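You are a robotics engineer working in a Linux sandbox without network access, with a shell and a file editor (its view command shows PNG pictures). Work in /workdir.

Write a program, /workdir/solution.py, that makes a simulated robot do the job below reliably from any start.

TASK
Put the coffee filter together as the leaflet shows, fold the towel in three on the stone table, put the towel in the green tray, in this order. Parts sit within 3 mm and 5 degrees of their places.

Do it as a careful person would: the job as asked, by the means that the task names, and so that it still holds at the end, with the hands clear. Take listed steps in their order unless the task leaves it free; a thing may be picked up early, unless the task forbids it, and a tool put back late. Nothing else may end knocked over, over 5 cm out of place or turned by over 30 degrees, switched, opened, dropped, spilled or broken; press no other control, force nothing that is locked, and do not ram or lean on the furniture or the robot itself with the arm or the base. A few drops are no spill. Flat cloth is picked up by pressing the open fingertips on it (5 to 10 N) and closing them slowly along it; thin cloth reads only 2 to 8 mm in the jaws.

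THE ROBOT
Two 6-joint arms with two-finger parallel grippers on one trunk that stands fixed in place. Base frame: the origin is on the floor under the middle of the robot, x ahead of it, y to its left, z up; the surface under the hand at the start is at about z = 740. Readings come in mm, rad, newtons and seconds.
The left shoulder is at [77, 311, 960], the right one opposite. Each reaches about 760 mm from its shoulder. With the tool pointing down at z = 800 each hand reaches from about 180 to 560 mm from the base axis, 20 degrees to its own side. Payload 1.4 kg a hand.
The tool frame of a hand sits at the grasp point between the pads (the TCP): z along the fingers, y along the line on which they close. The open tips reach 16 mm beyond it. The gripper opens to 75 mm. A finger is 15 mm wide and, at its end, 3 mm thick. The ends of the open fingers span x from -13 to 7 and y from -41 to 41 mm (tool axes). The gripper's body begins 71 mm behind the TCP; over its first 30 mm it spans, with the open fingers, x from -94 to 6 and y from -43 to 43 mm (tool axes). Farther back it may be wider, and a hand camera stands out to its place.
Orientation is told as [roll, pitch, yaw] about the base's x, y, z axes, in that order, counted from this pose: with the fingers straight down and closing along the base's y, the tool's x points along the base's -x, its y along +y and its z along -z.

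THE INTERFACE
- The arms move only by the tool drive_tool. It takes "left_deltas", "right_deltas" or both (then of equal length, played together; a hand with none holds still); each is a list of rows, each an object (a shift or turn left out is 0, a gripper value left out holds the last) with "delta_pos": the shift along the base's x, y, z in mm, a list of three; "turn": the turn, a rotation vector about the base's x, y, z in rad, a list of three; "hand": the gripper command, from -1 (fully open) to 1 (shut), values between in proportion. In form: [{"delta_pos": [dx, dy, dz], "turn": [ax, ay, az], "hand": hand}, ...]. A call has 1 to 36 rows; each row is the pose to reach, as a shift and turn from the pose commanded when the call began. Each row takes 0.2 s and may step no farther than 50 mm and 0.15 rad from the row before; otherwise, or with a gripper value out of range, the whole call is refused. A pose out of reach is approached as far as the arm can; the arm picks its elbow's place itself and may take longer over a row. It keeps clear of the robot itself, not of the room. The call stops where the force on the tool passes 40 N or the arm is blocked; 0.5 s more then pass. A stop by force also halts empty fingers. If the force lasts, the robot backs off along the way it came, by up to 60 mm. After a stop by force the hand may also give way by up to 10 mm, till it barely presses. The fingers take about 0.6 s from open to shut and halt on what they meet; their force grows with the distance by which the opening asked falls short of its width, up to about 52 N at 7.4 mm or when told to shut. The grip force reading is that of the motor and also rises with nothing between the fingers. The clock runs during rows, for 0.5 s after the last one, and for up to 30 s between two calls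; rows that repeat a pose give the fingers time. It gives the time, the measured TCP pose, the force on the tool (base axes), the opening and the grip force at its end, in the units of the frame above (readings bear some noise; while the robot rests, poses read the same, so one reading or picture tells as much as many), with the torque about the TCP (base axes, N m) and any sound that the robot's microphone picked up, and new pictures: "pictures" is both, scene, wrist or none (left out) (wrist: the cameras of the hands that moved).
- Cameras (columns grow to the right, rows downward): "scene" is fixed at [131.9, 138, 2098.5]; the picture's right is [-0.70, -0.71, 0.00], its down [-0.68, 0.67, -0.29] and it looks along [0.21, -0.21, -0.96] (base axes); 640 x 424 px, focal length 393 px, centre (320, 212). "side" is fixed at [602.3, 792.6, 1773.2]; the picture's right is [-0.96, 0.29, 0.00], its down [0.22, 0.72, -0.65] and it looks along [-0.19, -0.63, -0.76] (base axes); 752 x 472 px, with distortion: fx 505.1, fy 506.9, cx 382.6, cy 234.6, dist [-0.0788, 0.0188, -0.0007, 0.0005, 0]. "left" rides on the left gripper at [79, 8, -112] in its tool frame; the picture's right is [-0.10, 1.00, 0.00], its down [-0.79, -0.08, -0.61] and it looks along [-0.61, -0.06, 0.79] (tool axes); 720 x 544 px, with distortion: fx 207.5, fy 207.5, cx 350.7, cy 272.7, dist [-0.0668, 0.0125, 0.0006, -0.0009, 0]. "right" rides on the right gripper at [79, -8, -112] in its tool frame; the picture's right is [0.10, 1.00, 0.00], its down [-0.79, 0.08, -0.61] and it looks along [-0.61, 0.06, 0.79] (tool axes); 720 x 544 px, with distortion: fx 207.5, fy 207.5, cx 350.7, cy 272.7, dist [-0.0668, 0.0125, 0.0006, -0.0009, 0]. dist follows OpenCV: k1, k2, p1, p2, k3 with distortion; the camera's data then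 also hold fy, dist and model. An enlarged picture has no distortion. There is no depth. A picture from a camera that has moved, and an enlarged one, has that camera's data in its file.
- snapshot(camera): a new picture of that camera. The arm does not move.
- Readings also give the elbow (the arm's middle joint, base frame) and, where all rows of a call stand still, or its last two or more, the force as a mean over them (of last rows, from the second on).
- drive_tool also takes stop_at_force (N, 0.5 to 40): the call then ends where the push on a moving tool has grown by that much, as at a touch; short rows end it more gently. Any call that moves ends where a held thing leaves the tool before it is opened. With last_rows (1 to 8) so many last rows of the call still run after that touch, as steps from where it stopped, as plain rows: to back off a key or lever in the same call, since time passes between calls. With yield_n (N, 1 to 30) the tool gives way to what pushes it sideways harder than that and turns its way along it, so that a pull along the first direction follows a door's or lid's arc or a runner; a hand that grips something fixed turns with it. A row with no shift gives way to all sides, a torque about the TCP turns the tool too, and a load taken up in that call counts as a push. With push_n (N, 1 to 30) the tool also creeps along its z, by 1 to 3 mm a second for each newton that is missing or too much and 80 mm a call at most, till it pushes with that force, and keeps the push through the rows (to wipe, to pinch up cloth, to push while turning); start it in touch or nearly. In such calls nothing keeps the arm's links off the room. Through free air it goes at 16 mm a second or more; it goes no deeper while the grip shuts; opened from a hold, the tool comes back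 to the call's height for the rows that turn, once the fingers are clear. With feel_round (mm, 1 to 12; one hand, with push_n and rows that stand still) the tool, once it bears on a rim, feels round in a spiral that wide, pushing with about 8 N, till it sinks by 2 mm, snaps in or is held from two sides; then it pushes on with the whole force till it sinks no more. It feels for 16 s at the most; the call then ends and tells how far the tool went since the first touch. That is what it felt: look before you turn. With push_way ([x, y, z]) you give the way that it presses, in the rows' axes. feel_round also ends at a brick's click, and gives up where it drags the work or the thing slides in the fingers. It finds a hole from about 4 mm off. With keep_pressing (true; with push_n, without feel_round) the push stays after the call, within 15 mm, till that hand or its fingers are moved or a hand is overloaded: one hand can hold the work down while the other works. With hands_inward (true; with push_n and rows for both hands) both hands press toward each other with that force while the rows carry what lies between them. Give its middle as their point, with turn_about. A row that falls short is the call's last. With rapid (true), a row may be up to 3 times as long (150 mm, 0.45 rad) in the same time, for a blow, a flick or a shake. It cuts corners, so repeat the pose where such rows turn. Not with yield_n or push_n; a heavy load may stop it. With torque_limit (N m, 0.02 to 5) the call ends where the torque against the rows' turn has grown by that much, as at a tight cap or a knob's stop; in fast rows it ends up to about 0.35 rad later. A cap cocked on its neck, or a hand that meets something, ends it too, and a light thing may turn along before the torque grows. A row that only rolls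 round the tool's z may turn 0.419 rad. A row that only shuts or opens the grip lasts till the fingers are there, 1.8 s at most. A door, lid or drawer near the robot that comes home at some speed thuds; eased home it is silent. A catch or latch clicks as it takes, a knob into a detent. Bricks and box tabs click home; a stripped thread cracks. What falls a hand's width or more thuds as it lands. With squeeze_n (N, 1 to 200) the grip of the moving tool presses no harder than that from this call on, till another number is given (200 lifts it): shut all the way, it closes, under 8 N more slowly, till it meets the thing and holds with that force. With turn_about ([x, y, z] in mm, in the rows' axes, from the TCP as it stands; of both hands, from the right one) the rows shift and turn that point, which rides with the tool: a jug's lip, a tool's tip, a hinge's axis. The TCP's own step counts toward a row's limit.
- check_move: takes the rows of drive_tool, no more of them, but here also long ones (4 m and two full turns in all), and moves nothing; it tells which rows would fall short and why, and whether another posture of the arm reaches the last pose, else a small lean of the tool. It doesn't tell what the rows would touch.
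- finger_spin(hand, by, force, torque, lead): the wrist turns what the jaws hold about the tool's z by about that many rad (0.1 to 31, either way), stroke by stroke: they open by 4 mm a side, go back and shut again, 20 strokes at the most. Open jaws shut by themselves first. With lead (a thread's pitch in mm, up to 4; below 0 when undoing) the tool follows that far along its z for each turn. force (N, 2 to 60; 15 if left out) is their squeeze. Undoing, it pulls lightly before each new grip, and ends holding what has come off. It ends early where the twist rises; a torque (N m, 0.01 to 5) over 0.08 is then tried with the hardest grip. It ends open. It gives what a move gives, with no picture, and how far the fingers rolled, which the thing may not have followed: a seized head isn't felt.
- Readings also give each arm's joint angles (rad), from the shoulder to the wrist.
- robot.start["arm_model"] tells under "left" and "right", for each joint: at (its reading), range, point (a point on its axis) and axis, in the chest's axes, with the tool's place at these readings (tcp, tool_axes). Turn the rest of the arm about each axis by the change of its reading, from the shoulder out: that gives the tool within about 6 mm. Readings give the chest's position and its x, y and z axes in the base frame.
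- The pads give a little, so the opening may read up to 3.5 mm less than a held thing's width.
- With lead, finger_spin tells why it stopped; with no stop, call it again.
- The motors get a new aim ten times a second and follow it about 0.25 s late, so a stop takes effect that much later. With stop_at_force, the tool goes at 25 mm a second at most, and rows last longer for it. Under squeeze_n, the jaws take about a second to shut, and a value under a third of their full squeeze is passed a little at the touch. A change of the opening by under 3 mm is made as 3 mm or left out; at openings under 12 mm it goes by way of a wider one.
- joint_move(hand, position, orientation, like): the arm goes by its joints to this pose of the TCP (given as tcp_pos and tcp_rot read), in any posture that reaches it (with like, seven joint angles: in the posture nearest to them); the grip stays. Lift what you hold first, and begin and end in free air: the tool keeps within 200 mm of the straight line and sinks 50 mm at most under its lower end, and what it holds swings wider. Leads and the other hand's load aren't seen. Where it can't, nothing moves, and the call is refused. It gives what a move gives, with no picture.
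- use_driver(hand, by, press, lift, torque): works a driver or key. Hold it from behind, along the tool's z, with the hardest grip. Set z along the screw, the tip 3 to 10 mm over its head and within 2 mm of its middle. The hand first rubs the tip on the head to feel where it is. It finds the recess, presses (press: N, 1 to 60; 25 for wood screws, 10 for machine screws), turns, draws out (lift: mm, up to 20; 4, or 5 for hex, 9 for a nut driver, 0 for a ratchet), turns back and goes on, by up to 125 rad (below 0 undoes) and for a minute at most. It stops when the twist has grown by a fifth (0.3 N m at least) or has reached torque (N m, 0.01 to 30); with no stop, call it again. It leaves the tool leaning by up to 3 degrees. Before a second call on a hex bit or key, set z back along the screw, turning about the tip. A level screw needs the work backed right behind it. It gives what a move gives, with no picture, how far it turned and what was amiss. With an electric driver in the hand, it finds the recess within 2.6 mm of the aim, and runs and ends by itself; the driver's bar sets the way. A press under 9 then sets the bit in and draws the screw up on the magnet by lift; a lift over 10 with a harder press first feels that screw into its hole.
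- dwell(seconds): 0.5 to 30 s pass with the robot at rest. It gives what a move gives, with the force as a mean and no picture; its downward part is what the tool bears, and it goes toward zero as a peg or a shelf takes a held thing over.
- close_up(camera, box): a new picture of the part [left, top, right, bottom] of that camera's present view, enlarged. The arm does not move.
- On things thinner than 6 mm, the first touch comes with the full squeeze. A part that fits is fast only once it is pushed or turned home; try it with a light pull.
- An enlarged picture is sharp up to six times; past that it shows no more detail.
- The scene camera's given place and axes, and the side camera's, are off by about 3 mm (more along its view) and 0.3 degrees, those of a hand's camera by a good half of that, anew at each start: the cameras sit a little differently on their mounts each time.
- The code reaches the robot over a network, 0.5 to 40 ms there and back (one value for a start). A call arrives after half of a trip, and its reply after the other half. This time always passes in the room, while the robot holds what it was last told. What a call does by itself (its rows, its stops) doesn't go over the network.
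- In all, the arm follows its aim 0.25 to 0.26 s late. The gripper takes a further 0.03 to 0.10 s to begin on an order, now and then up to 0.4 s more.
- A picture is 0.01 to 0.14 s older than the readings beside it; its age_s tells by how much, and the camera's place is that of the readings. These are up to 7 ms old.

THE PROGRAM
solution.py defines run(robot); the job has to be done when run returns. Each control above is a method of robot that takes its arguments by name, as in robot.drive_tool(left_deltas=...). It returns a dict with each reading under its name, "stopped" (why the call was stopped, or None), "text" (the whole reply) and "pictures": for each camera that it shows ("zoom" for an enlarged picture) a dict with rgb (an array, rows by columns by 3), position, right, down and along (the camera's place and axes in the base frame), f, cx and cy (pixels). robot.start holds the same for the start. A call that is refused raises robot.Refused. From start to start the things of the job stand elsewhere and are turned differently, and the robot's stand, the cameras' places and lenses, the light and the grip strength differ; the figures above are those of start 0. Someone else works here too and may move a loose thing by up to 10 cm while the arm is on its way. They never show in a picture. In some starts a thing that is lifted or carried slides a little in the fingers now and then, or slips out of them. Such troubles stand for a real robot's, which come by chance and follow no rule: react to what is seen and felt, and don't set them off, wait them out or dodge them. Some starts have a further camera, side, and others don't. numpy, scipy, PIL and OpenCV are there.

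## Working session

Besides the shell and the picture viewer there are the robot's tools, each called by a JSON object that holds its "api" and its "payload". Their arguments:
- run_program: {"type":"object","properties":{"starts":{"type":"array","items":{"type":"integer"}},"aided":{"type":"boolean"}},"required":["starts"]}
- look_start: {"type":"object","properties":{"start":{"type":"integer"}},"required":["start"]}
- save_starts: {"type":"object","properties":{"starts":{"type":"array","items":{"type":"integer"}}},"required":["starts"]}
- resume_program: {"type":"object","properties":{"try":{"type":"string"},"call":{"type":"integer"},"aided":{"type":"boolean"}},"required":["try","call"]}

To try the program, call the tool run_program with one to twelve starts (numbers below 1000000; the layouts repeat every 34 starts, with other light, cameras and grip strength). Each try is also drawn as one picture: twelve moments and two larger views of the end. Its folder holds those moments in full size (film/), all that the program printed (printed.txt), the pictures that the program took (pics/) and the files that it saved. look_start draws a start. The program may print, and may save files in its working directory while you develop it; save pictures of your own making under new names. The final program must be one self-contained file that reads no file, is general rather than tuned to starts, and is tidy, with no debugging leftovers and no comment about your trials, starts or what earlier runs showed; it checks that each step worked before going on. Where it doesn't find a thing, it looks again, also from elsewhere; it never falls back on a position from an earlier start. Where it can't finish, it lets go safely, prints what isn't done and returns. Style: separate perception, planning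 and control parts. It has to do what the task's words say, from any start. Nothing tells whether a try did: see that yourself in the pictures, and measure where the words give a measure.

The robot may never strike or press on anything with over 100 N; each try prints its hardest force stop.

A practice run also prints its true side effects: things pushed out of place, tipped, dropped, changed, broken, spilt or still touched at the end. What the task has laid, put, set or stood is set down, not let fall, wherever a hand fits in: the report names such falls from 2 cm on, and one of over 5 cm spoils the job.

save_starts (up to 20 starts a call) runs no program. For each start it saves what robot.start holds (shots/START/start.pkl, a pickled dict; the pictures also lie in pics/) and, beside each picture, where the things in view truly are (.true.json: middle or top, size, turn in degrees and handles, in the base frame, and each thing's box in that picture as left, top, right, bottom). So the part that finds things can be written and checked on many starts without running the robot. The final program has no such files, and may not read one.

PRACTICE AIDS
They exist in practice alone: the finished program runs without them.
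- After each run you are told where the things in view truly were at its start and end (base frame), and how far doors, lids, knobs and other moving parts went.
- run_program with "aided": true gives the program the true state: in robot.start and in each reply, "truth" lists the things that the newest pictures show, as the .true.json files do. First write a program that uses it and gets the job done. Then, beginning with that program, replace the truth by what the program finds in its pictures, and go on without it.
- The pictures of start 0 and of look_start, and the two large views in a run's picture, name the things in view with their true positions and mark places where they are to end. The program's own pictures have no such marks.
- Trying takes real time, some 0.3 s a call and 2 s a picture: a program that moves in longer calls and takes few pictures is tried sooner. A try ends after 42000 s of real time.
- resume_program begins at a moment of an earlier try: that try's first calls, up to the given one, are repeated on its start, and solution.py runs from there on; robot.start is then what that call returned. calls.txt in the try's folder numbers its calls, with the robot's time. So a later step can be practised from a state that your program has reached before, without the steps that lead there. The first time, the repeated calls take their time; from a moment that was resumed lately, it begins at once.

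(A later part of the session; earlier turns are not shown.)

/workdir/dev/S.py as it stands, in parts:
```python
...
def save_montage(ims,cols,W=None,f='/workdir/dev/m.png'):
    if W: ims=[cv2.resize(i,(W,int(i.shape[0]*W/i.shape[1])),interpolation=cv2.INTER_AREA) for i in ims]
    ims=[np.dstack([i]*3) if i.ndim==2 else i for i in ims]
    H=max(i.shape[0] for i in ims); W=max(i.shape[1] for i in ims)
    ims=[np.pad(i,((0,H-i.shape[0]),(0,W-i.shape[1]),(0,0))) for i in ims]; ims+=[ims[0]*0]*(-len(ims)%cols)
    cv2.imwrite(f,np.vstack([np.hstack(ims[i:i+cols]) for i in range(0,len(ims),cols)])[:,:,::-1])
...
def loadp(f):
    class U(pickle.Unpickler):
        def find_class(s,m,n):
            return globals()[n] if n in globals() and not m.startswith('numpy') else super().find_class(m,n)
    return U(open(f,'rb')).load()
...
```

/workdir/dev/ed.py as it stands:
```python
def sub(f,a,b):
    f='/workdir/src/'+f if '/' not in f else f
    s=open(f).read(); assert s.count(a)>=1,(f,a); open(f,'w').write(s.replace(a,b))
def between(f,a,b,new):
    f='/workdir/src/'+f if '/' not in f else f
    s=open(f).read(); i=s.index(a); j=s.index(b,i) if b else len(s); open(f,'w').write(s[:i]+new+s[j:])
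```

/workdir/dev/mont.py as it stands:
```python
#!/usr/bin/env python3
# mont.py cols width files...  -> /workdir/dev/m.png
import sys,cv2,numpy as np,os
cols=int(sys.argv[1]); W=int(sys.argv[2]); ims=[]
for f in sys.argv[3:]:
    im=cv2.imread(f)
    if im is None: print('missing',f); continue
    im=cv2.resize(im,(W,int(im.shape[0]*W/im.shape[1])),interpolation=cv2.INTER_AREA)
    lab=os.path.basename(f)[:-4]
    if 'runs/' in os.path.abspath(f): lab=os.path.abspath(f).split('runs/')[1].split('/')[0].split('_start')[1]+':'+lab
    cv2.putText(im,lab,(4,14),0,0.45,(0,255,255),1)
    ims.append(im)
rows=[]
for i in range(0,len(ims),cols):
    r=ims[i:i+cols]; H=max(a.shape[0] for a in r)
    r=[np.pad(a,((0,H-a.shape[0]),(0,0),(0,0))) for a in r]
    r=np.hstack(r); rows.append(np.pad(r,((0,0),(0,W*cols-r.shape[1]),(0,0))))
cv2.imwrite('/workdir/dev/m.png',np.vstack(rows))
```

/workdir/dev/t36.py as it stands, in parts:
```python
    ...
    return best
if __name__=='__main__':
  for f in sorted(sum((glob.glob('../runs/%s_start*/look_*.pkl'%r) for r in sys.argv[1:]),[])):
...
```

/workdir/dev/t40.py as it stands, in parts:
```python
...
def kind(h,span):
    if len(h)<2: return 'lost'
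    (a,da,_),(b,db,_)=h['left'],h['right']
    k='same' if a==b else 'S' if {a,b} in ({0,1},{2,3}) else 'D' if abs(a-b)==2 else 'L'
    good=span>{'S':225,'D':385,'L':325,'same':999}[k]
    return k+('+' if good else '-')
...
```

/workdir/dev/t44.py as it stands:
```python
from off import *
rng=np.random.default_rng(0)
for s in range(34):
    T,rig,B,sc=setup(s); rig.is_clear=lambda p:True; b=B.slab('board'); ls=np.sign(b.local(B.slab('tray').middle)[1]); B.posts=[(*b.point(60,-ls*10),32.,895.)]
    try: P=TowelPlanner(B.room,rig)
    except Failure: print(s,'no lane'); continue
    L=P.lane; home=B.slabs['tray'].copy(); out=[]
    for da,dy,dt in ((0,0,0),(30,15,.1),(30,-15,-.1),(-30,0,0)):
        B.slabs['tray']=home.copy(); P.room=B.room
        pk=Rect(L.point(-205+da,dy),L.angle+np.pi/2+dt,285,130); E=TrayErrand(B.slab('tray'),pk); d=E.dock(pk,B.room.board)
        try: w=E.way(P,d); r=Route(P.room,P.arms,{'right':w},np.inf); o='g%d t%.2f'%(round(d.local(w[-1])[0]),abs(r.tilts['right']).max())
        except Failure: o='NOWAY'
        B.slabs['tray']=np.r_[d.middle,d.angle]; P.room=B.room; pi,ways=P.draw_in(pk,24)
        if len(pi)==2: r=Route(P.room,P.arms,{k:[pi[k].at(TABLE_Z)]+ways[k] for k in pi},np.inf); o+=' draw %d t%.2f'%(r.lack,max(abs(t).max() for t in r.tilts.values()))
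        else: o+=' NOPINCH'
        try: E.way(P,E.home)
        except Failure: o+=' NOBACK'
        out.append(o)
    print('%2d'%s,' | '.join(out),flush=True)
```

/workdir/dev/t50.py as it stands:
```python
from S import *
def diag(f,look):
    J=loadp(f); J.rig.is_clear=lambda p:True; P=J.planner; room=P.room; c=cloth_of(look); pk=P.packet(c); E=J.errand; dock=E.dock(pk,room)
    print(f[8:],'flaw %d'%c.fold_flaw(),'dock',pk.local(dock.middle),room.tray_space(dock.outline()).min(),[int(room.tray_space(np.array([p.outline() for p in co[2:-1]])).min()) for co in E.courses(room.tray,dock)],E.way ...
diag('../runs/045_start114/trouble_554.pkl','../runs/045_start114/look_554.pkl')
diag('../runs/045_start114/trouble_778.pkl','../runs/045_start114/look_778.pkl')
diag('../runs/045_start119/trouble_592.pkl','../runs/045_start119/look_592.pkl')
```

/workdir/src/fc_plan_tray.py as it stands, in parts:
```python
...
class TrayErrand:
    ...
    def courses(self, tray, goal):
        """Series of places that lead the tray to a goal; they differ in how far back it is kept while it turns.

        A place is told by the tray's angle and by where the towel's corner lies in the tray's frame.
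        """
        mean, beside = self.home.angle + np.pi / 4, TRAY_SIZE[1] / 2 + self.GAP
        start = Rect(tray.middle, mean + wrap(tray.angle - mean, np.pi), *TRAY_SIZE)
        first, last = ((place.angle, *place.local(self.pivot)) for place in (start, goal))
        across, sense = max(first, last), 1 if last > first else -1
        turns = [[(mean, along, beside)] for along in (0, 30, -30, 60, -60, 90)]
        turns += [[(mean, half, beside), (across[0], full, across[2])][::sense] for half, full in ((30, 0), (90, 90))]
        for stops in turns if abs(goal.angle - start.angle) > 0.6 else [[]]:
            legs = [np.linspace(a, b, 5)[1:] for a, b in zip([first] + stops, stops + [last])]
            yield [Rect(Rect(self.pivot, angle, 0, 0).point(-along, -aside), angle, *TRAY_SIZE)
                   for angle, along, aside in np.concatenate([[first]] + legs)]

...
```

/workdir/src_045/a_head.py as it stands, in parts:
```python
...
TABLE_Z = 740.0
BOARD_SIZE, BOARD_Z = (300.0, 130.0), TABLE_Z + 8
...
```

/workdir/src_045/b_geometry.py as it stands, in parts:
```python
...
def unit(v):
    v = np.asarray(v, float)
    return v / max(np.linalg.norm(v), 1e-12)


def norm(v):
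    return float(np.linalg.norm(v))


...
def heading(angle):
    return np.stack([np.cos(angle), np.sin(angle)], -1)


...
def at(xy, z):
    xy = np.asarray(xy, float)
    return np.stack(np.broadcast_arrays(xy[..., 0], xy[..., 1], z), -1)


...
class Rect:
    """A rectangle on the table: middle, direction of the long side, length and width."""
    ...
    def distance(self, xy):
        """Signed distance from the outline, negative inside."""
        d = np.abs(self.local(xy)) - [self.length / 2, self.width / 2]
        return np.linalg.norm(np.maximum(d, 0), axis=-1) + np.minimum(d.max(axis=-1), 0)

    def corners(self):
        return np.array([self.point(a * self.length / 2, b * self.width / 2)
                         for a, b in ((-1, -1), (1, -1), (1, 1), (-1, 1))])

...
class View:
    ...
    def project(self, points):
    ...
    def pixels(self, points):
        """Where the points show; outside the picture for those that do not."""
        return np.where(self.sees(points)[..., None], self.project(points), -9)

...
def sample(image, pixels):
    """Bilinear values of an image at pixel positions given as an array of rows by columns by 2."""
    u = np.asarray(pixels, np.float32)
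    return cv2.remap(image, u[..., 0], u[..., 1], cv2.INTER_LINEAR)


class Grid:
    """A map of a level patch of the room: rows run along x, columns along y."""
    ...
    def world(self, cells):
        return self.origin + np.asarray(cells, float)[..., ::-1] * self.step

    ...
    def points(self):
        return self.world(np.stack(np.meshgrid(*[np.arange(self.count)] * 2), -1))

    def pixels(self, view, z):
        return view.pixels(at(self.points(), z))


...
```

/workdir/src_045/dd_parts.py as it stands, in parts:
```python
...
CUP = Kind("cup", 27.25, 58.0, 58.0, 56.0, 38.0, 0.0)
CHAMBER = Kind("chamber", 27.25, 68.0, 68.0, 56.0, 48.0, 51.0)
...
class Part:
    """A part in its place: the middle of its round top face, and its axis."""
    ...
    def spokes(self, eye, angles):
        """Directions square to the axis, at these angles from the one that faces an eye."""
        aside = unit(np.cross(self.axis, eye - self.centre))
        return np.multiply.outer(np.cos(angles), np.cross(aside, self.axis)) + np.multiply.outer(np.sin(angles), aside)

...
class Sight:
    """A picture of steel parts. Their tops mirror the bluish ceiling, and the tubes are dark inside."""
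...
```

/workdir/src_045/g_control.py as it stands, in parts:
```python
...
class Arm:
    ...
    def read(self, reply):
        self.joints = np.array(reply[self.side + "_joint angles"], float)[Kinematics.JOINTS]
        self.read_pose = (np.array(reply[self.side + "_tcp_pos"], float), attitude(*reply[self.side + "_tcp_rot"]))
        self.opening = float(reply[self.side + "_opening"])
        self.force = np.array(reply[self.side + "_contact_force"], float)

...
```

```bash
cd /workdir/dev; cat > /tmp/p.py <<'E'
from ed import *
sub('fc_plan_tray.py','''        turns += [[(mean, half, beside), (across[0], full, across[2])][::sense] for half, full in ((30, 0), (90, 90))]''','''        turns += [[(mean, half, beside), (across[0], full, across[2])][::sense]
                  for half, full in ((30, 0), (90, 90), (130, 130))]''')
E
PYTHONPATH=.:$PYTHONPATH python3 /tmp/p.py; python3 t50.py; sed -i 's/E.dock(pk,B.room.board)/E.dock(pk,B.room)/; s/try: w=E.way(P,d); r=/w=E.way(P,d)\n        try: r=/; s/except Failure: o=.NOWAY./except TypeError: o="NOWAY"/; s/try: E.way(P,E.home)/if E.way(P,E.home) is None: o+=" NOBACK"/; /except Failure: o+=. NOBACK./d; s/((0,0,0),(30,15,.1),(30,-15,-.1),(-30,0,0))/((0,0,0),(30,15,.1),(30,-15,-.1),(-30,0,0))/; s/pk=Rect(L.point(-205+da,dy)/pk=Rect(L.point(max(-205,385-L.middle[0])+da,dy)/' t44.py; time python3 t44.py
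```

```text
045_start114/trouble_554.pkl flaw 26 dock [ -70.   -181.85] 9.719689642962294 [-57, -44, -75, -40, -86, -35, -32, -5, 2] True
045_start114/trouble_778.pkl flaw 30 dock [ -20.  -188.8] -18.248228931375934 [-98, -78, -108, -71, -119, -67, -59, -39, -26] False
045_start119/trouble_592.pkl flaw 44 dock [ -60.   -187.99] 23.900574062967337 [-36, -24, -48, -13, -60, -8, -16, 15, 23] True
 0 g0 t0.10 draw 0 t0.60 | g0 t0.10 draw 0 t0.65 | g0 t0.10 draw 21 t0.95 | g0 t0.10 draw 0 t0.50
 1 g0 t0.10 draw 0 t0.50 | g0 t0.10 draw 3 t0.85 | g0 t0.10 draw 3 t0.85 | g0 t0.10 draw 0 t0.40
 2 g0 t0.10 draw 0 t0.50 | g-40 t0.15 draw 0 t0.60 | g0 t0.10 draw 0 t0.75 | g0 t0.10 draw 0 t0.40
 3 g0 t0.10 draw 0 t0.45 | g-40 t0.20 draw 0 t0.65 | g0 t0.15 draw 0 t0.70 | g0 t0.10 draw 0 t0.35
 4 g0 t0.15 draw 0 t0.45 | g-80 t0.15 draw 0 t0.65 | g0 t0.20 draw 0 t0.65 | g0 t0.10 draw 0 t0.35
 5 g0 t0.10 draw 0 t0.65 | g0 t0.10 draw 0 t0.65 | g0 t0.10 draw 6 t0.85 | g0 t0.10 draw 0 t0.50
 6 g0 t0.20 draw 0 t0.45 | g0 t0.45 draw 0 t0.65 | g-40 t0.10 draw 0 t0.65 | g0 t0.10 draw 0 t0.35
 7 g-80 t0.20 draw 0 t0.65 | g-120 t0.45 draw 6 t0.85 | g-120 t0.10 draw 0 t0.70 | g-80 t0.10 draw 0 t0.55
 8 g0 t0.10 draw 0 t0.45 | g0 t0.35 draw 0 t0.65 | g0 t0.15 draw 0 t0.65 | g0 t0.10 draw 0 t0.35
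 9 g0 t0.10 draw 0 t0.50 | g-40 t0.15 draw 0 t0.60 | g0 t0.10 draw 0 t0.70 | g0 t0.10 draw 0 t0.35
10 g0 t0.10 draw 0 t0.55 | g0 t0.10 NOPINCH | g0 t0.10 draw 0 t0.80 | g0 t0.10 draw 0 t0.45
11 g0 t0.10 draw 0 t0.60 | g0 t0.10 draw 0 t0.65 | g0 t0.10 draw 3 t0.80 | g0 t0.10 draw 0 t0.50
12 g-40 t0.10 draw 0 t0.50 | g-40 t0.15 draw 4 t0.85 | g0 t0.10 draw 0 t0.70 | g0 t0.15 draw 0 t0.35
13 g-40 t0.10 draw 0 t0.55 | g0 t0.60 draw 0 t0.75 | g-40 t0.20 draw 0 t0.60 | g0 t0.15 draw 0 t0.40
14 no lane
15 g0 t0.15 draw 0 t0.50 | g-40 t0.20 draw 0 t0.60 | g0 t0.20 draw 0 t0.70 | g0 t0.10 draw 0 t0.35
16 g0 t0.10 draw 0 t0.60 | g0 t0.10 draw 0 t0.65 | g0 t0.10 draw 3 t0.80 | g0 t0.10 draw 0 t0.50
17 g0 t0.10 draw 0 t0.70 | g0 t0.10 draw 0 t0.70 | g0 t0.10 draw 6 t0.85 | g0 t0.10 draw 0 t0.55
18 g-40 t0.15 draw 0 t0.50 | g-80 t0.15 draw 0 t0.65 | g-40 t0.10 draw 0 t0.60 | g0 t0.20 draw 0 t0.35
19 g0 t0.10 draw 0 t0.45 | g0 t0.15 draw 0 t0.70 | g0 t0.10 draw 0 t0.75 | g0 t0.10 draw 0 t0.35
20 g0 t0.10 draw 0 t0.45 | g-80 t0.10 draw 0 t0.65 | g0 t0.20 draw 0 t0.65 | g0 t0.10 draw 0 t0.35
21 g-80 t0.15 draw 0 t0.60 | g-80 t0.35 draw 0 t0.75 | g-80 t0.20 draw 0 t0.65 | g-40 t0.15 draw 0 t0.50
22 g0 t0.15 draw 0 t0.45 | g-40 t0.15 draw 0 t0.60 | g-40 t0.10 draw 0 t0.65 | g0 t0.10 draw 0 t0.35
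23 g-40 t0.10 draw 0 t0.50 | g-80 t0.15 draw 0 t0.65 | g-40 t0.10 draw 0 t0.65 | g0 t0.15 draw 0 t0.40
24 g0 t0.15 draw 0 t0.45 | g-80 t0.15 draw 0 t0.65 | g0 t0.15 draw 0 t0.65 | g0 t0.10 draw 0 t0.35
25 g0 t0.10 draw 0 t0.55 | g0 t0.20 draw 0 t0.60 | g0 t0.10 draw 0 t0.75 | g0 t0.10 draw 0 t0.45
26 g0 t0.10 draw 0 t0.55 | g-40 t0.15 draw 0 t0.60 | g0 t0.10 draw 0 t0.75 | g0 t0.10 draw 0 t0.45
27 g0 t0.10 draw 0 t0.45 | g-40 t0.15 draw 0 t0.65 | g0 t0.10 draw 0 t0.70 | g0 t0.10 draw 0 t0.35
28 g0 t0.20 draw 0 t0.50 | g-120 t0.10 draw 0 t0.70 | g-40 t0.15 draw 0 t0.60 | g0 t0.10 draw 0 t0.40
29 g0 t0.10 draw 0 t0.60 | g0 t0.10 draw 0 t0.60 | g0 t0.10 draw 0 t0.80 | g0 t0.10 draw 0 t0.45
30 g-40 t0.10 draw 0 t0.50 | g-80 t0.20 draw 0 t0.70 | g-40 t0.15 draw 0 t0.60 | g0 t0.10 draw 0 t0.40
31 g0 t0.10 draw 0 t0.50 | g-40 t0.15 draw 0 t0.60 | g0 t0.10 draw 0 t0.75 | g0 t0.10 draw 0 t0.40
32 no lane
33 g-80 t0.20 draw 0 t0.65 | g0 t0.75 draw 3 t0.80 | g-80 t0.20 draw 0 t0.60 | g-80 t0.10 draw 0 t0.55
real	0m37.313s
user	0m36.055s
sys	0m0.141s
```

```bash
cd /workdir/dev; grep -H 'NOTE toppled' ../runs/046_start*/log.txt | sed 's#../runs/046_start##; s#/log.txt:NOTE toppled##' | python3 -c "
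import sys,re
for l in sys.stdin:
    h,t=l.split('{',1); t=eval('{'+t); print(h.strip(),{k:v for k,v in t.items() if k not in('name','box','corners','size')})
" | cut -c1-200; cat fl.py
```

```text
122 cup axis [-0.5  0.8  0.3] {'centre': [472.0, 177.0, 772.0], 'yaw': -11.0, 'tilt': 81, 'foot_top_z': [736.0, 808.0]}
122 lid axis [ 0.6 -0.8  0.2] {'centre': [424.0, 340.0, 758.0], 'yaw': -66.0, 'tilt': 14, 'foot_top_z': [737.0, 779.0]}
123 chamber axis [-0.1 -0.1  1. ] {'centre': [397.0, 300.0, 782.0], 'yaw': -155.0, 'tilt': 0, 'foot_top_z': [748.0, 816.0]}
123 plunger axis [0.3 0.  0.9] {'centre': [301.0, 438.0, 770.0], 'yaw': 121.0, 'tilt': 13, 'foot_top_z': [738.0, 801.0]}
124 chamber axis [-0.   0.9  0.4] {'centre': [508.0, 164.0, 771.0], 'yaw': 149.0, 'tilt': 82, 'foot_top_z': [733.0, 809.0]}
124 lid axis [-0.2 -0.1  1. ] {'centre': [280.0, 185.0, 759.0], 'yaw': -81.0, 'tilt': 16, 'foot_top_z': [737.0, 780.0]}
125 cup axis [0.9 0.5 0.1] {'centre': [455.0, 224.0, 774.0], 'yaw': -55.0, 'tilt': 168, 'foot_top_z': [738.0, 811.0]}
125 plunger axis [-0.5 -0.8 -0. ] {'centre': [340.0, 294.0, 762.0], 'yaw': -36.0, 'tilt': 110, 'foot_top_z': [730.0, 794.0]}
126 chamber axis [-0.4  0.9  0.1] {'centre': [298.0, 313.0, 776.0], 'yaw': -154.0, 'tilt': 90, 'foot_top_z': [737.0, 815.0]}
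126 lid axis [-0.2  0.   1. ] {'centre': [406.0, 307.0, 761.0], 'yaw': 65.0, 'tilt': 0, 'foot_top_z': [748.0, 774.0]}
127 chamber axis [ 0.5  0.8 -0. ] {'centre': [506.0, 123.0, 768.0], 'yaw': 145.0, 'tilt': 90, 'foot_top_z': [730.0, 806.0]}
127 plunger axis [1.  0.2 0.1] {'centre': [323.0, 180.0, 762.0], 'yaw': -66.0, 'tilt': 110, 'foot_top_z': [723.0, 801.0]}
128 cup axis [ 0.2 -0.5  0.8] {'centre': [463.0, 170.0, 769.0], 'yaw': 103.0, 'tilt': 0, 'foot_top_z': [740.0, 798.0]}
128 lid axis [ 0.2 -1.   0.1] {'centre': [414.0, 361.0, 753.0], 'yaw': 47.0, 'tilt': 0, 'foot_top_z': [740.0, 766.0]}
129 chamber axis [0.3 0.9 0.2] {'centre': [382.0, 301.0, 776.0], 'yaw': 164.0, 'tilt': 91, 'foot_top_z': [742.0, 809.0]}
129 plunger axis [-0.1 -1.  -0.3] {'centre': [306.0, 244.0, 762.0], 'yaw': -17.0, 'tilt': 110, 'foot_top_z': [723.0, 800.0]}
130 chamber axis [ 0.2  1.  -0.1] {'centre': [222.0, 218.0, 768.0], 'yaw': -59.0, 'tilt': 91, 'foot_top_z': [730.0, 805.0]}
130 lid axis [-0.6 -0.8  0.3] {'centre': [470.0, 318.0, 761.0], 'yaw': -111.0, 'tilt': 0, 'foot_top_z': [748.0, 774.0]}
131 cup axis [-0.  -0.2  1. ] {'centre': [326.0, 128.0, 773.0], 'yaw': -77.0, 'tilt': 9, 'foot_top_z': [739.0, 807.0]}
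131 plunger axis [-0.2  0.   1. ] {'centre': [272.0, 275.0, 773.0], 'yaw': -75.0, 'tilt': 0, 'foot_top_z': [748.0, 798.0]}
132 chamber axis [0.2 0.9 0.2] {'centre': [519.0, 201.0, 768.0], 'yaw': 165.0, 'tilt': 90, 'foot_top_z': [729.0, 807.0]}
132 lid axis [ 0.6 -0.8  0.1] {'centre': [283.0, 411.0, 758.0], 'yaw': -6.0, 'tilt': 15, 'foot_top_z': [739.0, 778.0]}
133 chamber axis [ 0.1 -0.2  1. ] {'centre': [414.0, 262.0, 782.0], 'yaw': 96.0, 'tilt': 0, 'foot_top_z': [748.0, 816.0]}
133 plunger axis [-0.3  0.9 -0. ] {'centre': [291.0, 208.0, 758.0], 'yaw': 21.0, 'tilt': 101, 'foot_top_z': [722.0, 795.0]}
TN={'cup':'plain filter cup','chamber':'pierced filter chamber','plunger':'filter plunger','lid':'filter lid'}
_track=Sight.track; FD={'ims':{},'J':None}
def track(self,guess,*a,**kw):
    p=_track(self,guess,*a,**kw); J=FD['J']; spy=J.rig.robot; n=spy.n; view=self.view
    if n not in FD['ims']: FD['ims']={n:np.clip(view.rgb*1.4,0,255).astype(np.uint8),'k':0}; FD['rec']=[]
    im=FD['ims'][n]; k=FD['ims']['k']; FD['ims']['k']+=1
    for q,col in ((guess,(255,255,0)),(p,(0,255,0) if p.seen>.3 else (255,0,0))):
        R=turn_onto(UP,q.axis)
        for u in view.project(q.centre+at(heading(np.arange(0,6.28,.2))*q.kind.radius,0)@R.T): cv2.circle(im,(int(u[0]),int(u[1])),2,col,-1)
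    cv2.putText(im,'%d #%d %s %.2f t%.1f'%(start_no(),n,p.kind.name,p.seen,np.degrees(p.tilt)),(5,58+28*k),0,.9,(255,255,255),2); cv2.imwrite('p_%03d.jpg'%n,im[...,::-1])
    t=spy.truth.get(TN[p.kind.name]); e=p.point(p.kind.height/2)-t['centre']-toff(J.bench) if t else None
    if p.seen>.25 or a[0]<10: print('TRACK #%d'%n,p.kind.name,'seen %.2f'%p.seen,'moved',p.centre-guess.centre,'tilt %.1f/%s'%(np.degrees(p.tilt),t and t['tilt']),'err',e)
    FD['rec'].append((guess,a,p))
    if FD.get('save'): pickle.dump((view,J.bench.table_colours[J.side],FD['rec'],dict(spy.truth),toff(J.bench),J.arm.pose),open('p_%03d.pkl'%n,'wb'))
    return p
Sight.track=track
def note(J,tag,x=0,side=False):
    T=J.rig.robot.truth
    if not T: return
    c=np.array(T[TN['cup']]['centre']); 
    if side: side_view(J.rig.robot,c+[0,0,60],70); cv2.imwrite('s_%03d.png'%J.rig.robot.n,J.rig.robot.last['pictures']['zoom']['rgb'][...,::-1])
    else: J.rig.robot.snapshot(camera=J.side)
    c=np.array(T[TN['cup']]['centre'])
    print('NOTE #%d'%J.rig.robot.n,tag,np.round(x,1),{n[:3]:((np.array(T[TN[n]]['centre'])-c).astype(int).tolist(),T[TN[n]]['tilt']) for n in TN if n!='cup' and TN[n] in T and norm((np.array(T[TN[n]]['centre'])-c)[:2])<30},'cup',c,T[TN['cup']]['tilt'])
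def logged(cls,name):
    f=getattr(cls,name)
    def g(s,*a,**k):
        r=f(s,*a,**k); print('STEP',name,[getattr(getattr(x,'kind',x),'name','') for x in a[:1]],r if isinstance(r,(bool,np.bool_)) else '','built',s.built,[k.name for k in s.loose]); return r
    setattr(cls,name,g)
for _n in ('survey','add','relocate','leave','in_place'): logged(FilterJob,_n)
_knob=Sight.shows_knob
def shows_knob(self,p):
    r=_knob(self,p); n=FD['J'].rig.robot.n; pickle.dump((self.view,FD['J'].bench.table_colours[FD['J'].side],p),open('k_%03d.pkl'%n,'wb')); print('STEP knob',r); return r
Sight.shows_knob=shows_knob
_kc=Sight.knob_contrast
def knob_contrast(self,p):
    r=_kc(self,p); print('STEP lidknob %.2f'%r); return r
Sight.knob_contrast=knob_contrast
_firm=is_firm
def is_firm(h):
    print('FIRM',h.kind.name,'%.1f'%((PAD-h.point(h.kind.grip_level))@h.axis),'seen %.2f'%h.seen); return _firm(h)
for _n in ('slip_on','lower_into'):
    def _w(f,n=_n):
        def g(J,*a):
            h,u=f(J,*a)
            note(J,n,-99 if h is None or u is None else (J.placed(h).point(0)-u.point(h.kind.seat-u.kind.seat))); return h,u
        return g
    setattr(FilterJob,_n,_w(getattr(FilterJob,_n)))
```

```bash
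cd /workdir/dev; cat > t54.py <<'E'
from S import *
TN={'cup':'plain filter cup','chamber':'pierced filter chamber','plunger':'filter plunger','lid':'filter lid'}
ims=[]
for s,k in ((122,'cup'),(124,'chamber'),(126,'chamber'),(127,'chamber'),(130,'chamber'),(125,'cup'),(125,'plunger'),(133,'plunger')):
    name,ax,T,to,views,sc,col,side,slabs=loadp(f'../runs/046_start{s}/fallen_{k}.pkl'); c=np.array(T[TN[k]]['centre'])+to
    for v in (views+[None]*5)[:5]:
        if v is None: ims.append(np.zeros((230,230,3),np.uint8)); continue
        u=v.project(c); h=55*v.focal[0]/norm(v.position-c); M=np.array([[115/h,0,115-u[0]*115/h],[0,115/h,115-u[1]*115/h]])
        im=cv2.warpAffine(np.clip(v.rgb*1.4,0,255).astype(np.uint8),M,(230,230)); cv2.putText(im,f'{s} {k}',(3,14),0,.5,(255,255,0)); ims.append(im)
    u=sc.project(c); h=55*sc.focal[0]/norm(sc.position-c); M=np.array([[115/h,0,115-u[0]*115/h],[0,115/h,115-u[1]*115/h]]); ims.append(cv2.warpAffine(np.clip(sc.rgb*1.4,0,255).astype(np.uint8),M,(230,230)))
save_montage(ims,6)
E
python3 t54.py
```

```text
(no output)
```

View /workdir/dev/m.png

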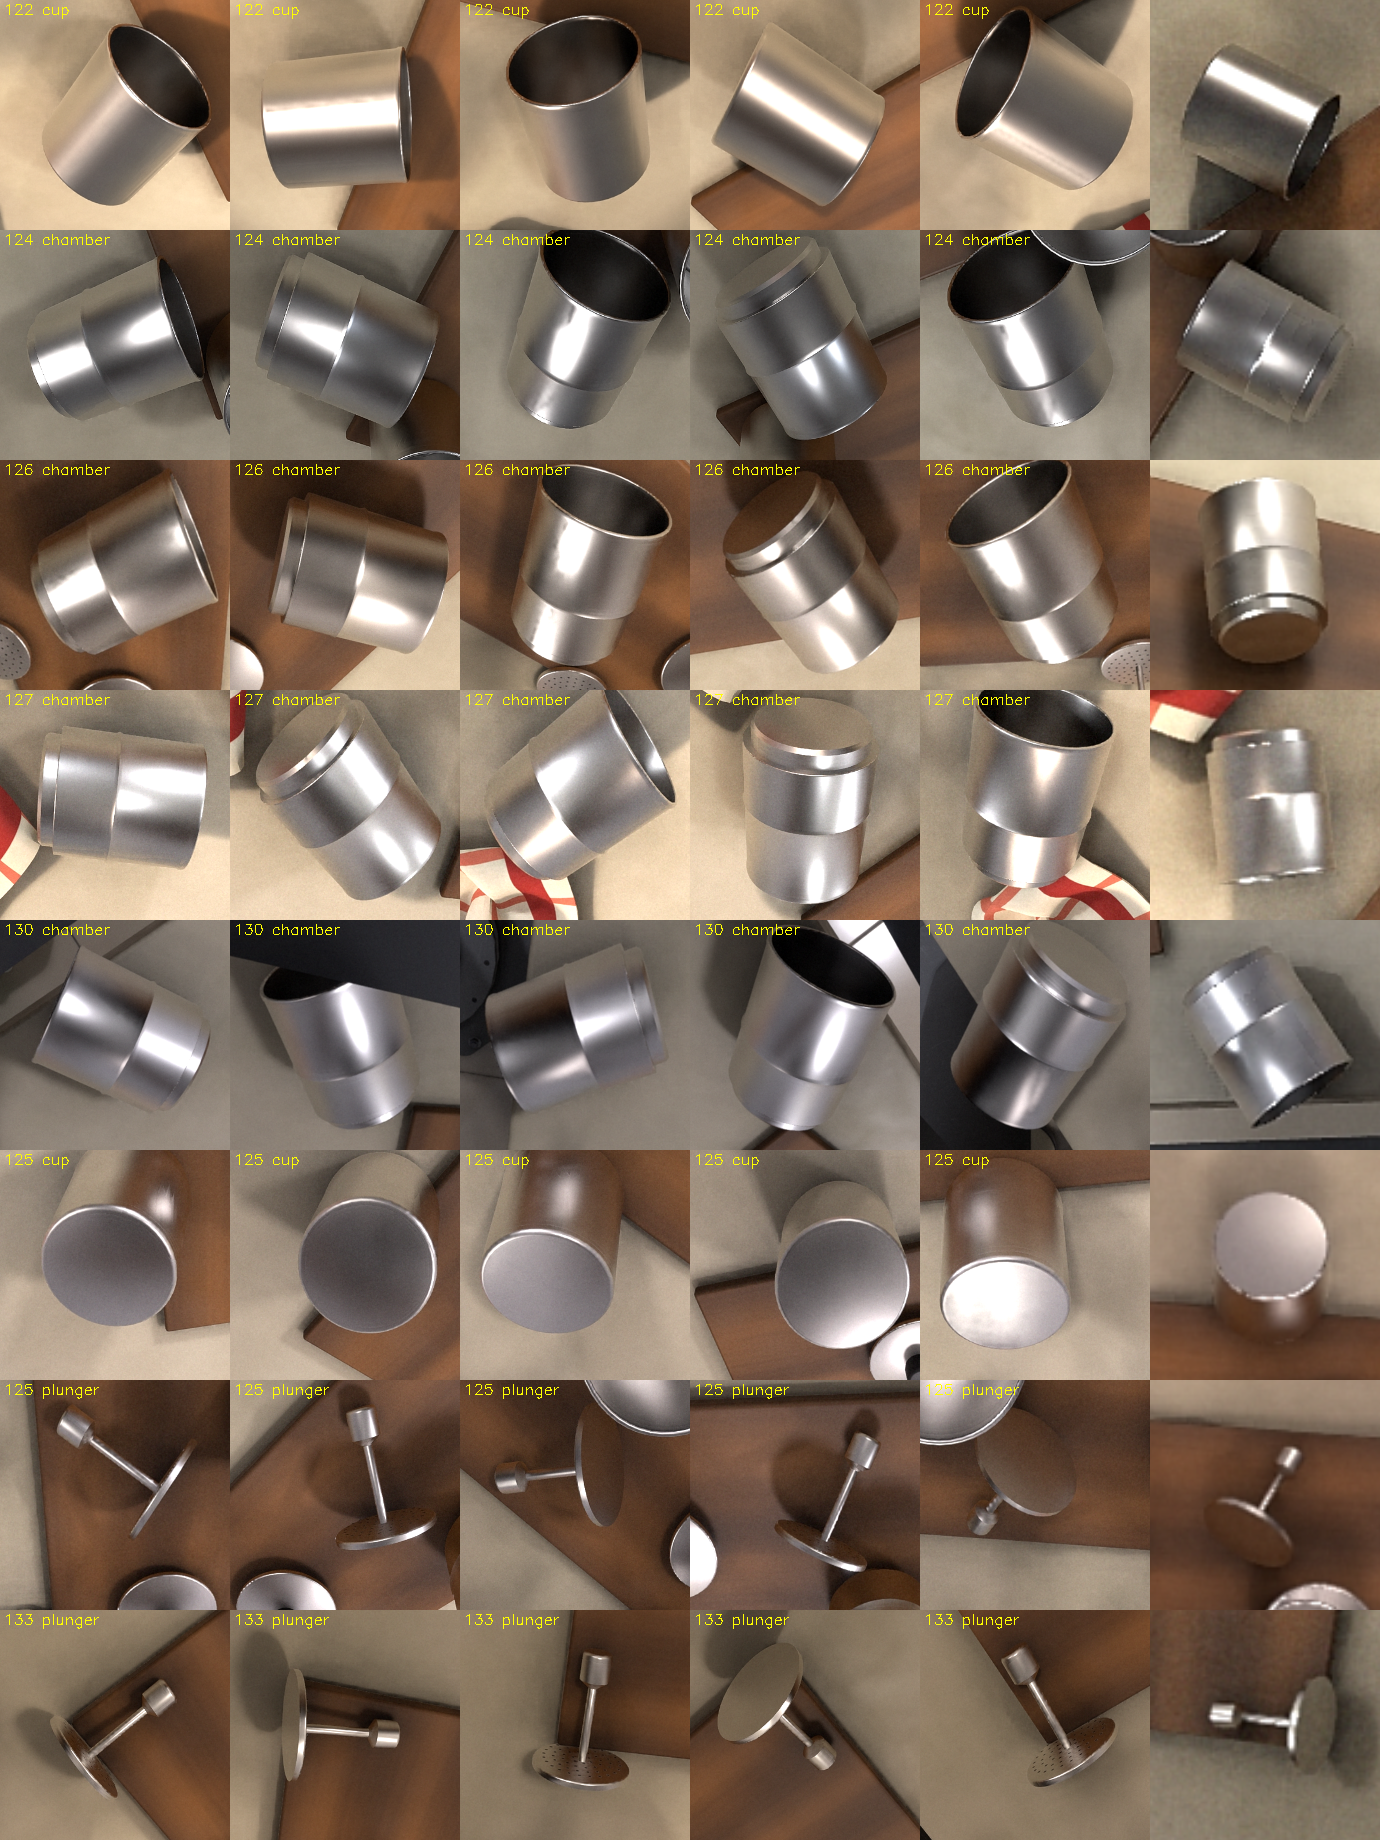

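```bash
cd /workdir/dev; python3 - <<'E'
import glob,re
for d in sorted(glob.glob('../runs/0[2-4]*_start*')):
    if '046_' in d: continue
    try: L=open(d+'/log.txt').read()
    except: continue
    if 'not to be found upright' in L:
        t=re.findall(r'TRACK #(\d+) (\w+) .*?tilt [\d.]+/(\d+)',L); last={}
        for n,k,a in t: last[k]=int(a)
        print(d[8:],last,[l[:110] for l in L.split('\n') if 'NOTE' in l][-1:])
E
ls ../runs/045_start109 | grep -v -E '^p_' | tr '\n' ' '; python3 mont.py 3 640 $(for s in 109 111 121; do ls ../runs/045_start$s/pics/*zoom*.png | tail -1; done) $(for s in 109 111 121; do ls ../runs/045_start$s/film/* | tail -1; done)
```

```text
020_start13 {'plunger': 113, 'lid': 16, 'cup': 0, 'chamber': 90} ["NOTE #328 after  plunger A stop [-0.6 -0.3 60.  -0.2  0. ] {'cha': ([0, 0, 56], 0), 'plu': ([-2, 0, 117], 3)} "]
021_start10 {'plunger': 0, 'lid': 0, 'cup': 0, 'chamber': 0} ["NOTE #299 lower_into [ 3.2 -2.2  3.8] {'cha': ([-2, 0, 56], 0), 'plu': ([0, 0, 57], 9)} cup [500. 217. 777.] 0"]
021_start11 {'plunger': 0, 'lid': 0, 'cup': 0, 'chamber': 0} ["NOTE #342 lower_into [-1.6  4.4  5.8] {'cha': ([-1, 0, 56], 0), 'plu': ([3, 0, 57], 9)} cup [517. 164. 777.] 0"]
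021_start16 {'plunger': 0, 'lid': 19, 'cup': 0, 'chamber': 0} ["NOTE #368 lower_into [ 0.1 -0.4  3.4] {'cha': ([-1, 0, 56], 0), 'plu': ([-1, 0, 60], 6)} cup [559. 199. 777.] "]
021_start26 {'plunger': 0, 'lid': 0, 'cup': 0, 'chamber': 0} ["NOTE #175 lower_into [0.4 0.3 4.4] {'cha': ([-1, 0, 56], 0), 'plu': ([0, 0, 58], 0)} cup [414. 225. 777.] 0"]
021_start29 {'plunger': 0, 'lid': 0, 'cup': 0, 'chamber': 0} ["NOTE #339 lower_into [ 0.4 -0.8  4.4] {'cha': ([1, 0, 56], 0), 'plu': ([1, -1, 57], 1)} cup [310. 181. 777.] 0"]
021_start3 {'plunger': 0, 'lid': 0, 'cup': 0, 'chamber': 0} ["NOTE #151 lower_into [ 0.2 -0.2  4.2] {'cha': ([-1, 0, 56], 0), 'plu': ([3, 1, 60], 10)} cup [531. 258. 777.] "]
021_start31 {'cup': 0, 'chamber': 0, 'plunger': 0, 'lid': 0} ["NOTE #241 lower_into [0.2 0.2 6. ] {'cha': ([-1, -1, 56], 0), 'plu': ([-1, 0, 60], 1)} cup [557. 240. 777.] 0"]
021_start4 {'plunger': 0, 'lid': 0, 'cup': 0, 'chamber': 28} ["NOTE #176 slip_on [-5.9  1.1  1.1] {'cha': ([-6, 0, 63], 2)} cup [559. 274. 777.] 0"]
021_start8 {'plunger': 0, 'lid': 20, 'cup': 0, 'chamber': 49} ["NOTE #162 slip_on [-4.6  1.5  1.7] {'cha': ([-6, 0, 63], 2)} cup [567. 238. 777.] 0"]
023_start14 {'cup': 0, 'chamber': 0, 'plunger': 0, 'lid': 0} ["NOTE #146 slip_on [0.4 1.2 2.4] {'cha': ([2, 3, 59], 7)} cup [354. -26. 777.] 1"]
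023_start26 {'plunger': 0, 'lid': 0, 'cup': 0, 'chamber': 0} ["NOTE #135 slip_on [ 6.2 -0.2 -0.2] {'cha': ([2, 0, 56], 2)} cup [401. 266. 778.] 2"]
031_start27 {'cup': 0, 'plunger': 0, 'lid': 0, 'chamber': 90} ['NOTE #258 END 0 {} cup [394. 252. 777.] 0']
038_start37 {'plunger': 0, 'lid': 0, 'cup': 0, 'chamber': 90} ["NOTE #118 slip_on -99 {'cha': ([-10, 0, 56], 33)} cup [490. 270. 777.] 0"]
039_start37 {'plunger': 0, 'lid': 0, 'cup': 0, 'chamber': 90} []
045_start109 {'cup': 0, 'chamber': 90, 'plunger': 0, 'lid': 0} []
045_start111 {'plunger': 15, 'lid': 16, 'cup': 0, 'chamber': 90} []
045_start121 {'cup': 0, 'chamber': 90, 'plunger': 0, 'lid': 14} []
cal.pkl calls.txt ck_cal.pkl film film.png log.txt pics printed.txt solution.py 
```

View /workdir/dev/m.png

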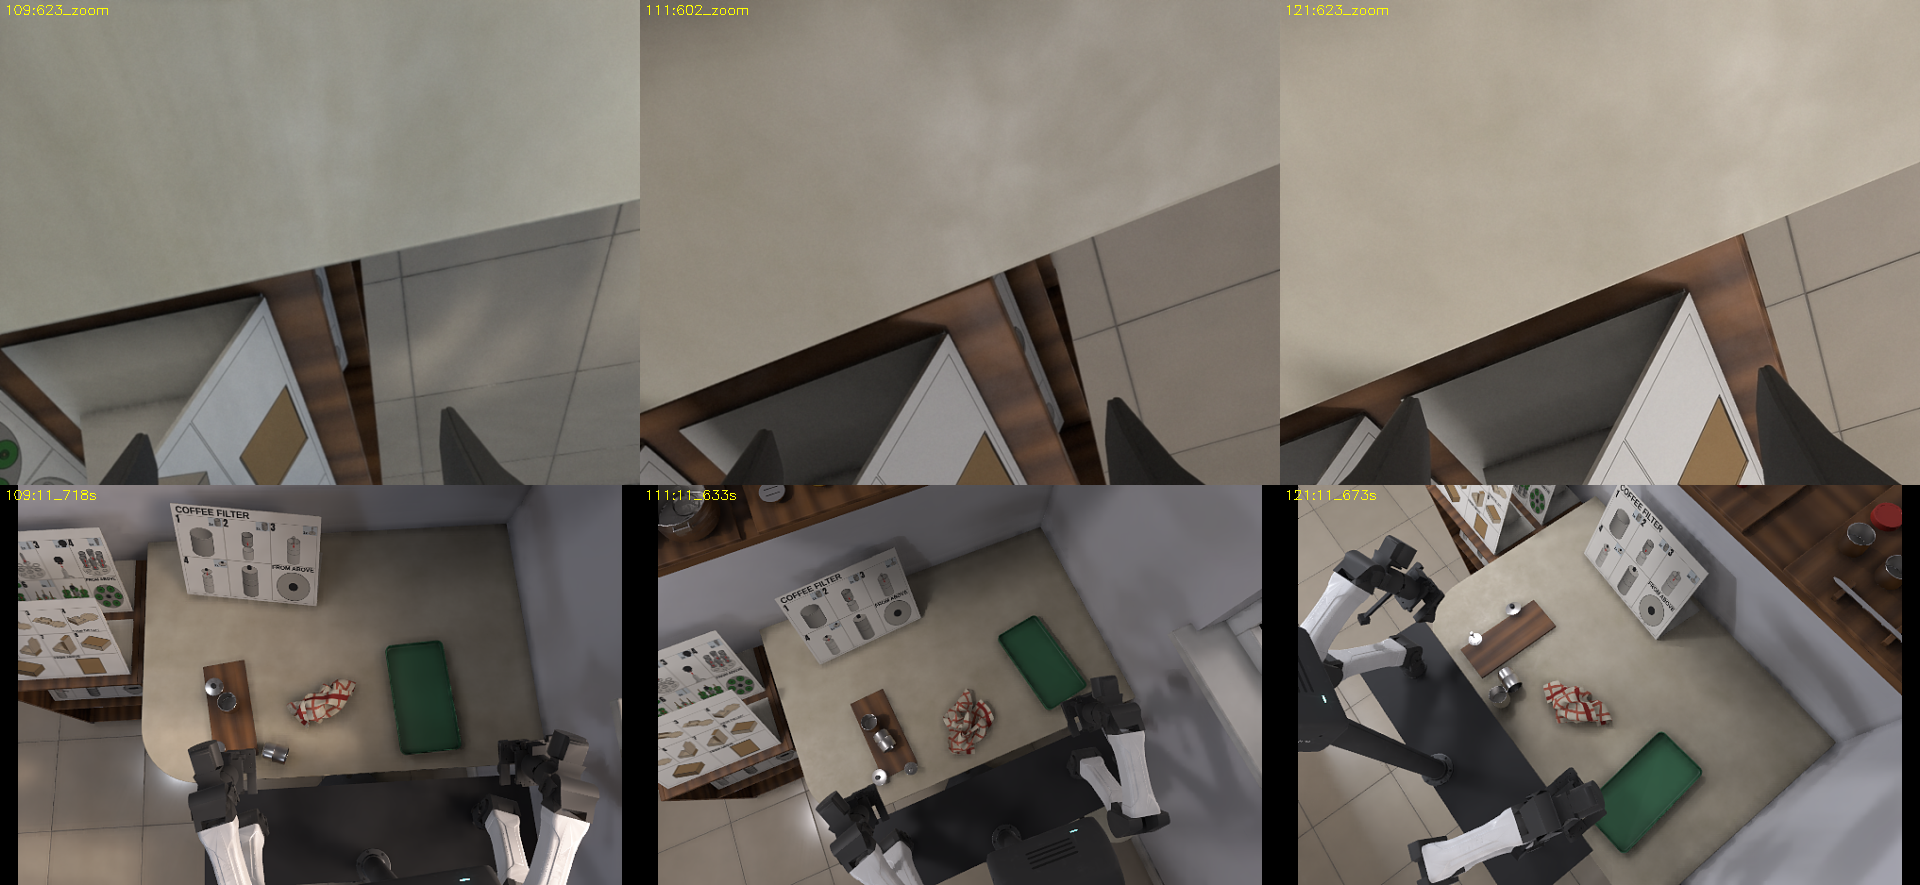

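```bash
cd /workdir/dev; sed -n 135,200p ../src/b_geometry.py; sed -n 1,45p ../src/d_room.py; cat > t55.py <<'E'
from S import *
TN={'cup':'plain filter cup','chamber':'pierced filter chamber','plunger':'filter plunger','lid':'filter lid'}
K={'cup':CUP,'chamber':CHAMBER}
def lying(kind,sights,middle,ground):
    grid=Grid(middle,100,2.0)
    shine=np.mean([np.clip(1.5*sample(s.shine,grid.pixels(s.view,ground+1.5*kind.radius)),0,1) for s in sights],axis=0)
    cells=np.moveaxis(np.mgrid[-28:29,-28:29],0,-1)
    offs=grid.world(cells[...,::-1])-grid.world([0,0]); best=[]
    near=np.linalg.norm(grid.points()-middle[:2],axis=-1)<35
    for angle in np.arange(0,np.pi,.04):
        gap=Rect([0,0],angle,kind.height,38).distance(offs)
        k=(gap<0)/(gap<0).sum()-((gap>4)&(gap<11))/((gap>4)&(gap<11)).sum()
        _,sc,_,cell=cv2.minMaxLoc(cv2.filter2D(shine,-1,k.astype(np.float32))*near); best.append((sc,grid.world(cell),angle))
    return max(best,key=by_worth),shine,grid
if __name__=='__main__':
  ims=[]; rng=np.random.default_rng(0)
  for s,k in ((122,'cup'),(124,'chamber'),(126,'chamber'),(127,'chamber'),(129,'chamber'),(130,'chamber'),(132,'chamber'),(125,'cup'),(123,'chamber'),(128,'cup'),(126,'lid'),(127,'plunger')):
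    name,ax,T,to,views,sc,col,side,slabs=loadp(f'../runs/046_start{s}/fallen_{k}.pkl'); c=np.array(T[TN[k]]['centre'])+to; kind=K.get(k,CHAMBER)
    S=[Sight(v,col[side]) for v in views]; b=Rect(slabs['board'][:2],slabs['board'][2],*BOARD_SIZE); g=BOARD_Z if b.distance(c)<0 else TABLE_Z
    (score,xy,a),sh,grid=lying(kind,S,c+np.r_[rng.normal(0,8,2),0],g); o=[]
    for sg in (1,-1):
        p=Part(kind,at(xy+sg*kind.height/2*heading(a),g+28),at(sg*heading(a),0)); r=[]
        for q in S:
            f=p.axis@unit(q.view.position-p.centre)
            if f>.15: r.append('%.2f:%.2f'%(f,np.median(sample(q.dark,q.view.project(p.centre+p.spokes(q.view.position,np.linspace(-1.2,1.2,9))[:,None]*np.arange(0,18,3)[:,None])))))
        o.append(r)
    print(s,k,len(S),'score %.2f'%score,'err',xy-c[:2],'z %d'%(g+28-c[2]),'a %.2f'%a,*o)
    im=np.dstack([(sh*255).astype(np.uint8)]*3).copy(); im=cv2.resize(im,None,fx=2.2,fy=2.2); cv2.polylines(im,[((grid.cells(Rect(xy,a,kind.height,56).corners())+.5)*2.2).astype(np.int32)],True,(255,0,0)); cv2.putText(im,f'{s} {k}',(3,14),0,.5,(255,255,0)); ims.append(im)
  save_montage(ims,6)
E
python3 t55.py
```

```text
        ahead = (np.asarray(points, float) - self.position) @ self.axes[2] > 1
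        return ahead & np.all((u >= margin) & (u <= self.size - 1 - margin), axis=-1)

    def pixels(self, points):
        """Where the points show; outside the picture for those that do not."""
        return np.where(self.sees(points)[..., None], self.project(points), -9)

    def rays(self, pixels):
        xy = (np.asarray(pixels, float) - self.centre) / self.focal
        if self.dist is not None:
            xy = cv2.undistortPointsIter(xy.reshape(-1, 1, 2), np.eye(3), self.dist, None, None,
                                         (cv2.TERM_CRITERIA_COUNT, 20, 0)).reshape(xy.shape)
        d = np.concatenate([xy, np.ones_like(xy[..., :1])], -1) @ self.axes
        return d / np.linalg.norm(d, axis=-1, keepdims=True)

    def on_level(self, pixels, z):
        d = self.rays(pixels)
        return self.position + d * ((z - self.position[2]) / d[..., 2:])


def sample(image, pixels):
    """Bilinear values of an image at pixel positions given as an array of rows by columns by 2."""
    u = np.asarray(pixels, np.float32)
    return cv2.remap(image, u[..., 0], u[..., 1], cv2.INTER_LINEAR)


class Grid:
    """A map of a level patch of the room: rows run along x, columns along y."""

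    def __init__(self, middle, half, step):
        self.step, self.count = step, int(2 * half / step) + 1
        self.origin = np.asarray(middle[:2], float) - half

    def world(self, cells):
        return self.origin + np.asarray(cells, float)[..., ::-1] * self.step

    def cells(self, xy):
        return ((np.asarray(xy, float)[..., :2] - self.origin) / self.step)[..., ::-1]

    def points(self):
        return self.world(np.stack(np.meshgrid(*[np.arange(self.count)] * 2), -1))

    def pixels(self, view, z):
        return view.pixels(at(self.points(), z))


class Kinematics:
    """One arm's six working joints (swing, three hinges, wrist yaw, roll), from the robot's model."""

    JOINTS = [0, 1, 3, 4, 5, 6]

    def __init__(self, model, chest_position, chest_axes):
        origin, axes = np.array(chest_position, float), np.array(chest_axes, float)
        self.zero = np.array(model["at"], float)[self.JOINTS]
        self.limits = np.array(model["range"], float)[self.JOINTS]
        self.points = np.array(model["point"], float)[self.JOINTS] @ axes + origin
        self.axes = np.array([unit(a) for a in np.array(model["axis"], float)[self.JOINTS] @ axes])
        self.tcp = np.array(model["tcp"], float) @ axes + origin
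        self.tool = Rotation.from_matrix((np.array(model["tool_axes"], float) @ axes).T).as_matrix()
        self.base = self.points[0, :2]
        wrist = self.points[5] + self.axes[5] * ((self.points[4] - self.points[5]) @ self.axes[5])
        self.wrist = (wrist - self.tcp) @ self.tool
        self.shoulder = np.array([norm(self.points[1, :2] - self.base), self.points[1, 2]])
        self.links = np.linalg.norm(np.diff(np.r_[self.points[1:4], [wrist]], axis=0), axis=1)
        self.shape_zero = self.shape(self.tcp, self.tool)
        self.straight_elbow = self.zero[2] - self.shape_zero[2]


# ======================================================================== perception: the room

def soft(x):
    """0 below -0.5, 1 above 0.5 and a ramp between."""
    return np.clip(x + 0.5, 0, 1)


def disc(radius):
    return cv2.getStructuringElement(cv2.MORPH_ELLIPSE, (2 * int(radius) + 1,) * 2)


def blobs(mask):
    """The connected parts of a mask, the largest first."""
    count, labels, stats, _ = cv2.connectedComponentsWithStats(mask.astype(np.uint8))
    return [labels == i for i in sorted(range(1, count), key=lambda i: -stats[i, cv2.CC_STAT_AREA])[:12]]


def table_colour(view):
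    """The colour of the bare table in a picture: that of the brighter half of the work area."""
    grid = Grid((430, -100), 260, 12)
    pixels = grid.pixels(view, TABLE_Z)
    colours = sample(cv2.GaussianBlur(view.rgb, (0, 0), 1.5), pixels)[pixels[..., 0] >= 0].astype(float) + 1
    if len(colours) < 20:
        colours = view.rgb[::8, ::8].reshape(-1, 3).astype(float) + 1
    return np.median(colours[colours[:, 1] >= np.median(colours[:, 1])], axis=0)


class Colours:
    """What each pixel looks like, judged against the table's colour."""

    def __init__(self, view, table=None, blur=0.8):
        table = table_colour(view) if table is None else table
        self.relative = cv2.GaussianBlur(view.rgb.astype(np.float32), (0, 0), blur) / table.astype(np.float32)
        log = np.log(self.relative + 0.03)
        self.red, self.blue, self.light = log[..., 0] - log[..., 1], log[..., 2] - log[..., 1], log[..., 1]
        self.table = (soft((0.10 - abs(self.red)) / 0.08) * soft((0.13 - abs(self.blue)) / 0.08)
                      * soft((self.light + 0.8) / 0.3))
        self.tray = soft((-self.red - 0.25) / 0.4)
        self.board = soft((self.red - 0.12) / 0.16) * soft((-self.light - 0.15) / 0.3)


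SLABS = {"tray": (TRAY_SIZE, TRAY_RIM_Z, 25.0), "board": (BOARD_SIZE, BOARD_Z, 8.0)}

122 cup 5 score 0.67 err [ 9.01 -3.06] z -4 a 2.08 ['0.29:0.48', '0.44:0.57', '0.27:0.57'] []
124 chamber 5 score 0.82 err [ 1.12 -1.16] z -3 a 1.60 ['0.36:0.72', '0.36:0.69'] ['0.33:0.26']
126 chamber 5 score 0.80 err [-0.29  4.89] z 0 a 2.00 ['0.34:0.40', '0.34:0.39'] ['0.35:0.54']
127 chamber 5 score 0.79 err [0.43 5.58] z 0 a 0.96 ['0.36:0.57'] ['0.31:0.15', '0.40:0.14']
129 chamber 5 score 0.72 err [-1.63  1.88] z 0 a 1.24 ['0.36:0.43'] ['0.34:0.69', '0.40:0.67']
130 chamber 5 score 0.77 err [3.01 2.33] z 0 a 0.60 ['0.31:0.10'] ['0.31:0.84', '0.36:1.13']
132 chamber 5 score 0.81 err [-0.6   2.25] z 0 a 1.32 ['0.24:0.51', '0.38:0.63'] ['0.23:0.27', '0.39:0.26']
125 cup 5 score 0.54 err [-9.97 -1.86] z -6 a 2.36 ['0.31:0.32', '0.36:0.29'] []
123 chamber 5 score 0.49 err [ 9.65 -2.53] z -6 a 0.00 [] ['0.30:0.26', '0.22:0.06']
128 cup 5 score 0.57 err [ 7.29 -1.66] z -1 a 2.36 ['0.38:0.13', '0.39:0.07'] []
126 lid 5 score 0.36 err [-9.03  0.93] z 15 a 1.60 ['0.26:0.15', '0.39:0.23'] ['0.22:0.71', '0.41:0.09']
127 plunger 5 score 0.06 err [-5.32  4.81] z 14 a 1.08 ['0.24:0.48', '0.40:0.55'] ['0.25:0.16', '0.41:0.36']
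```

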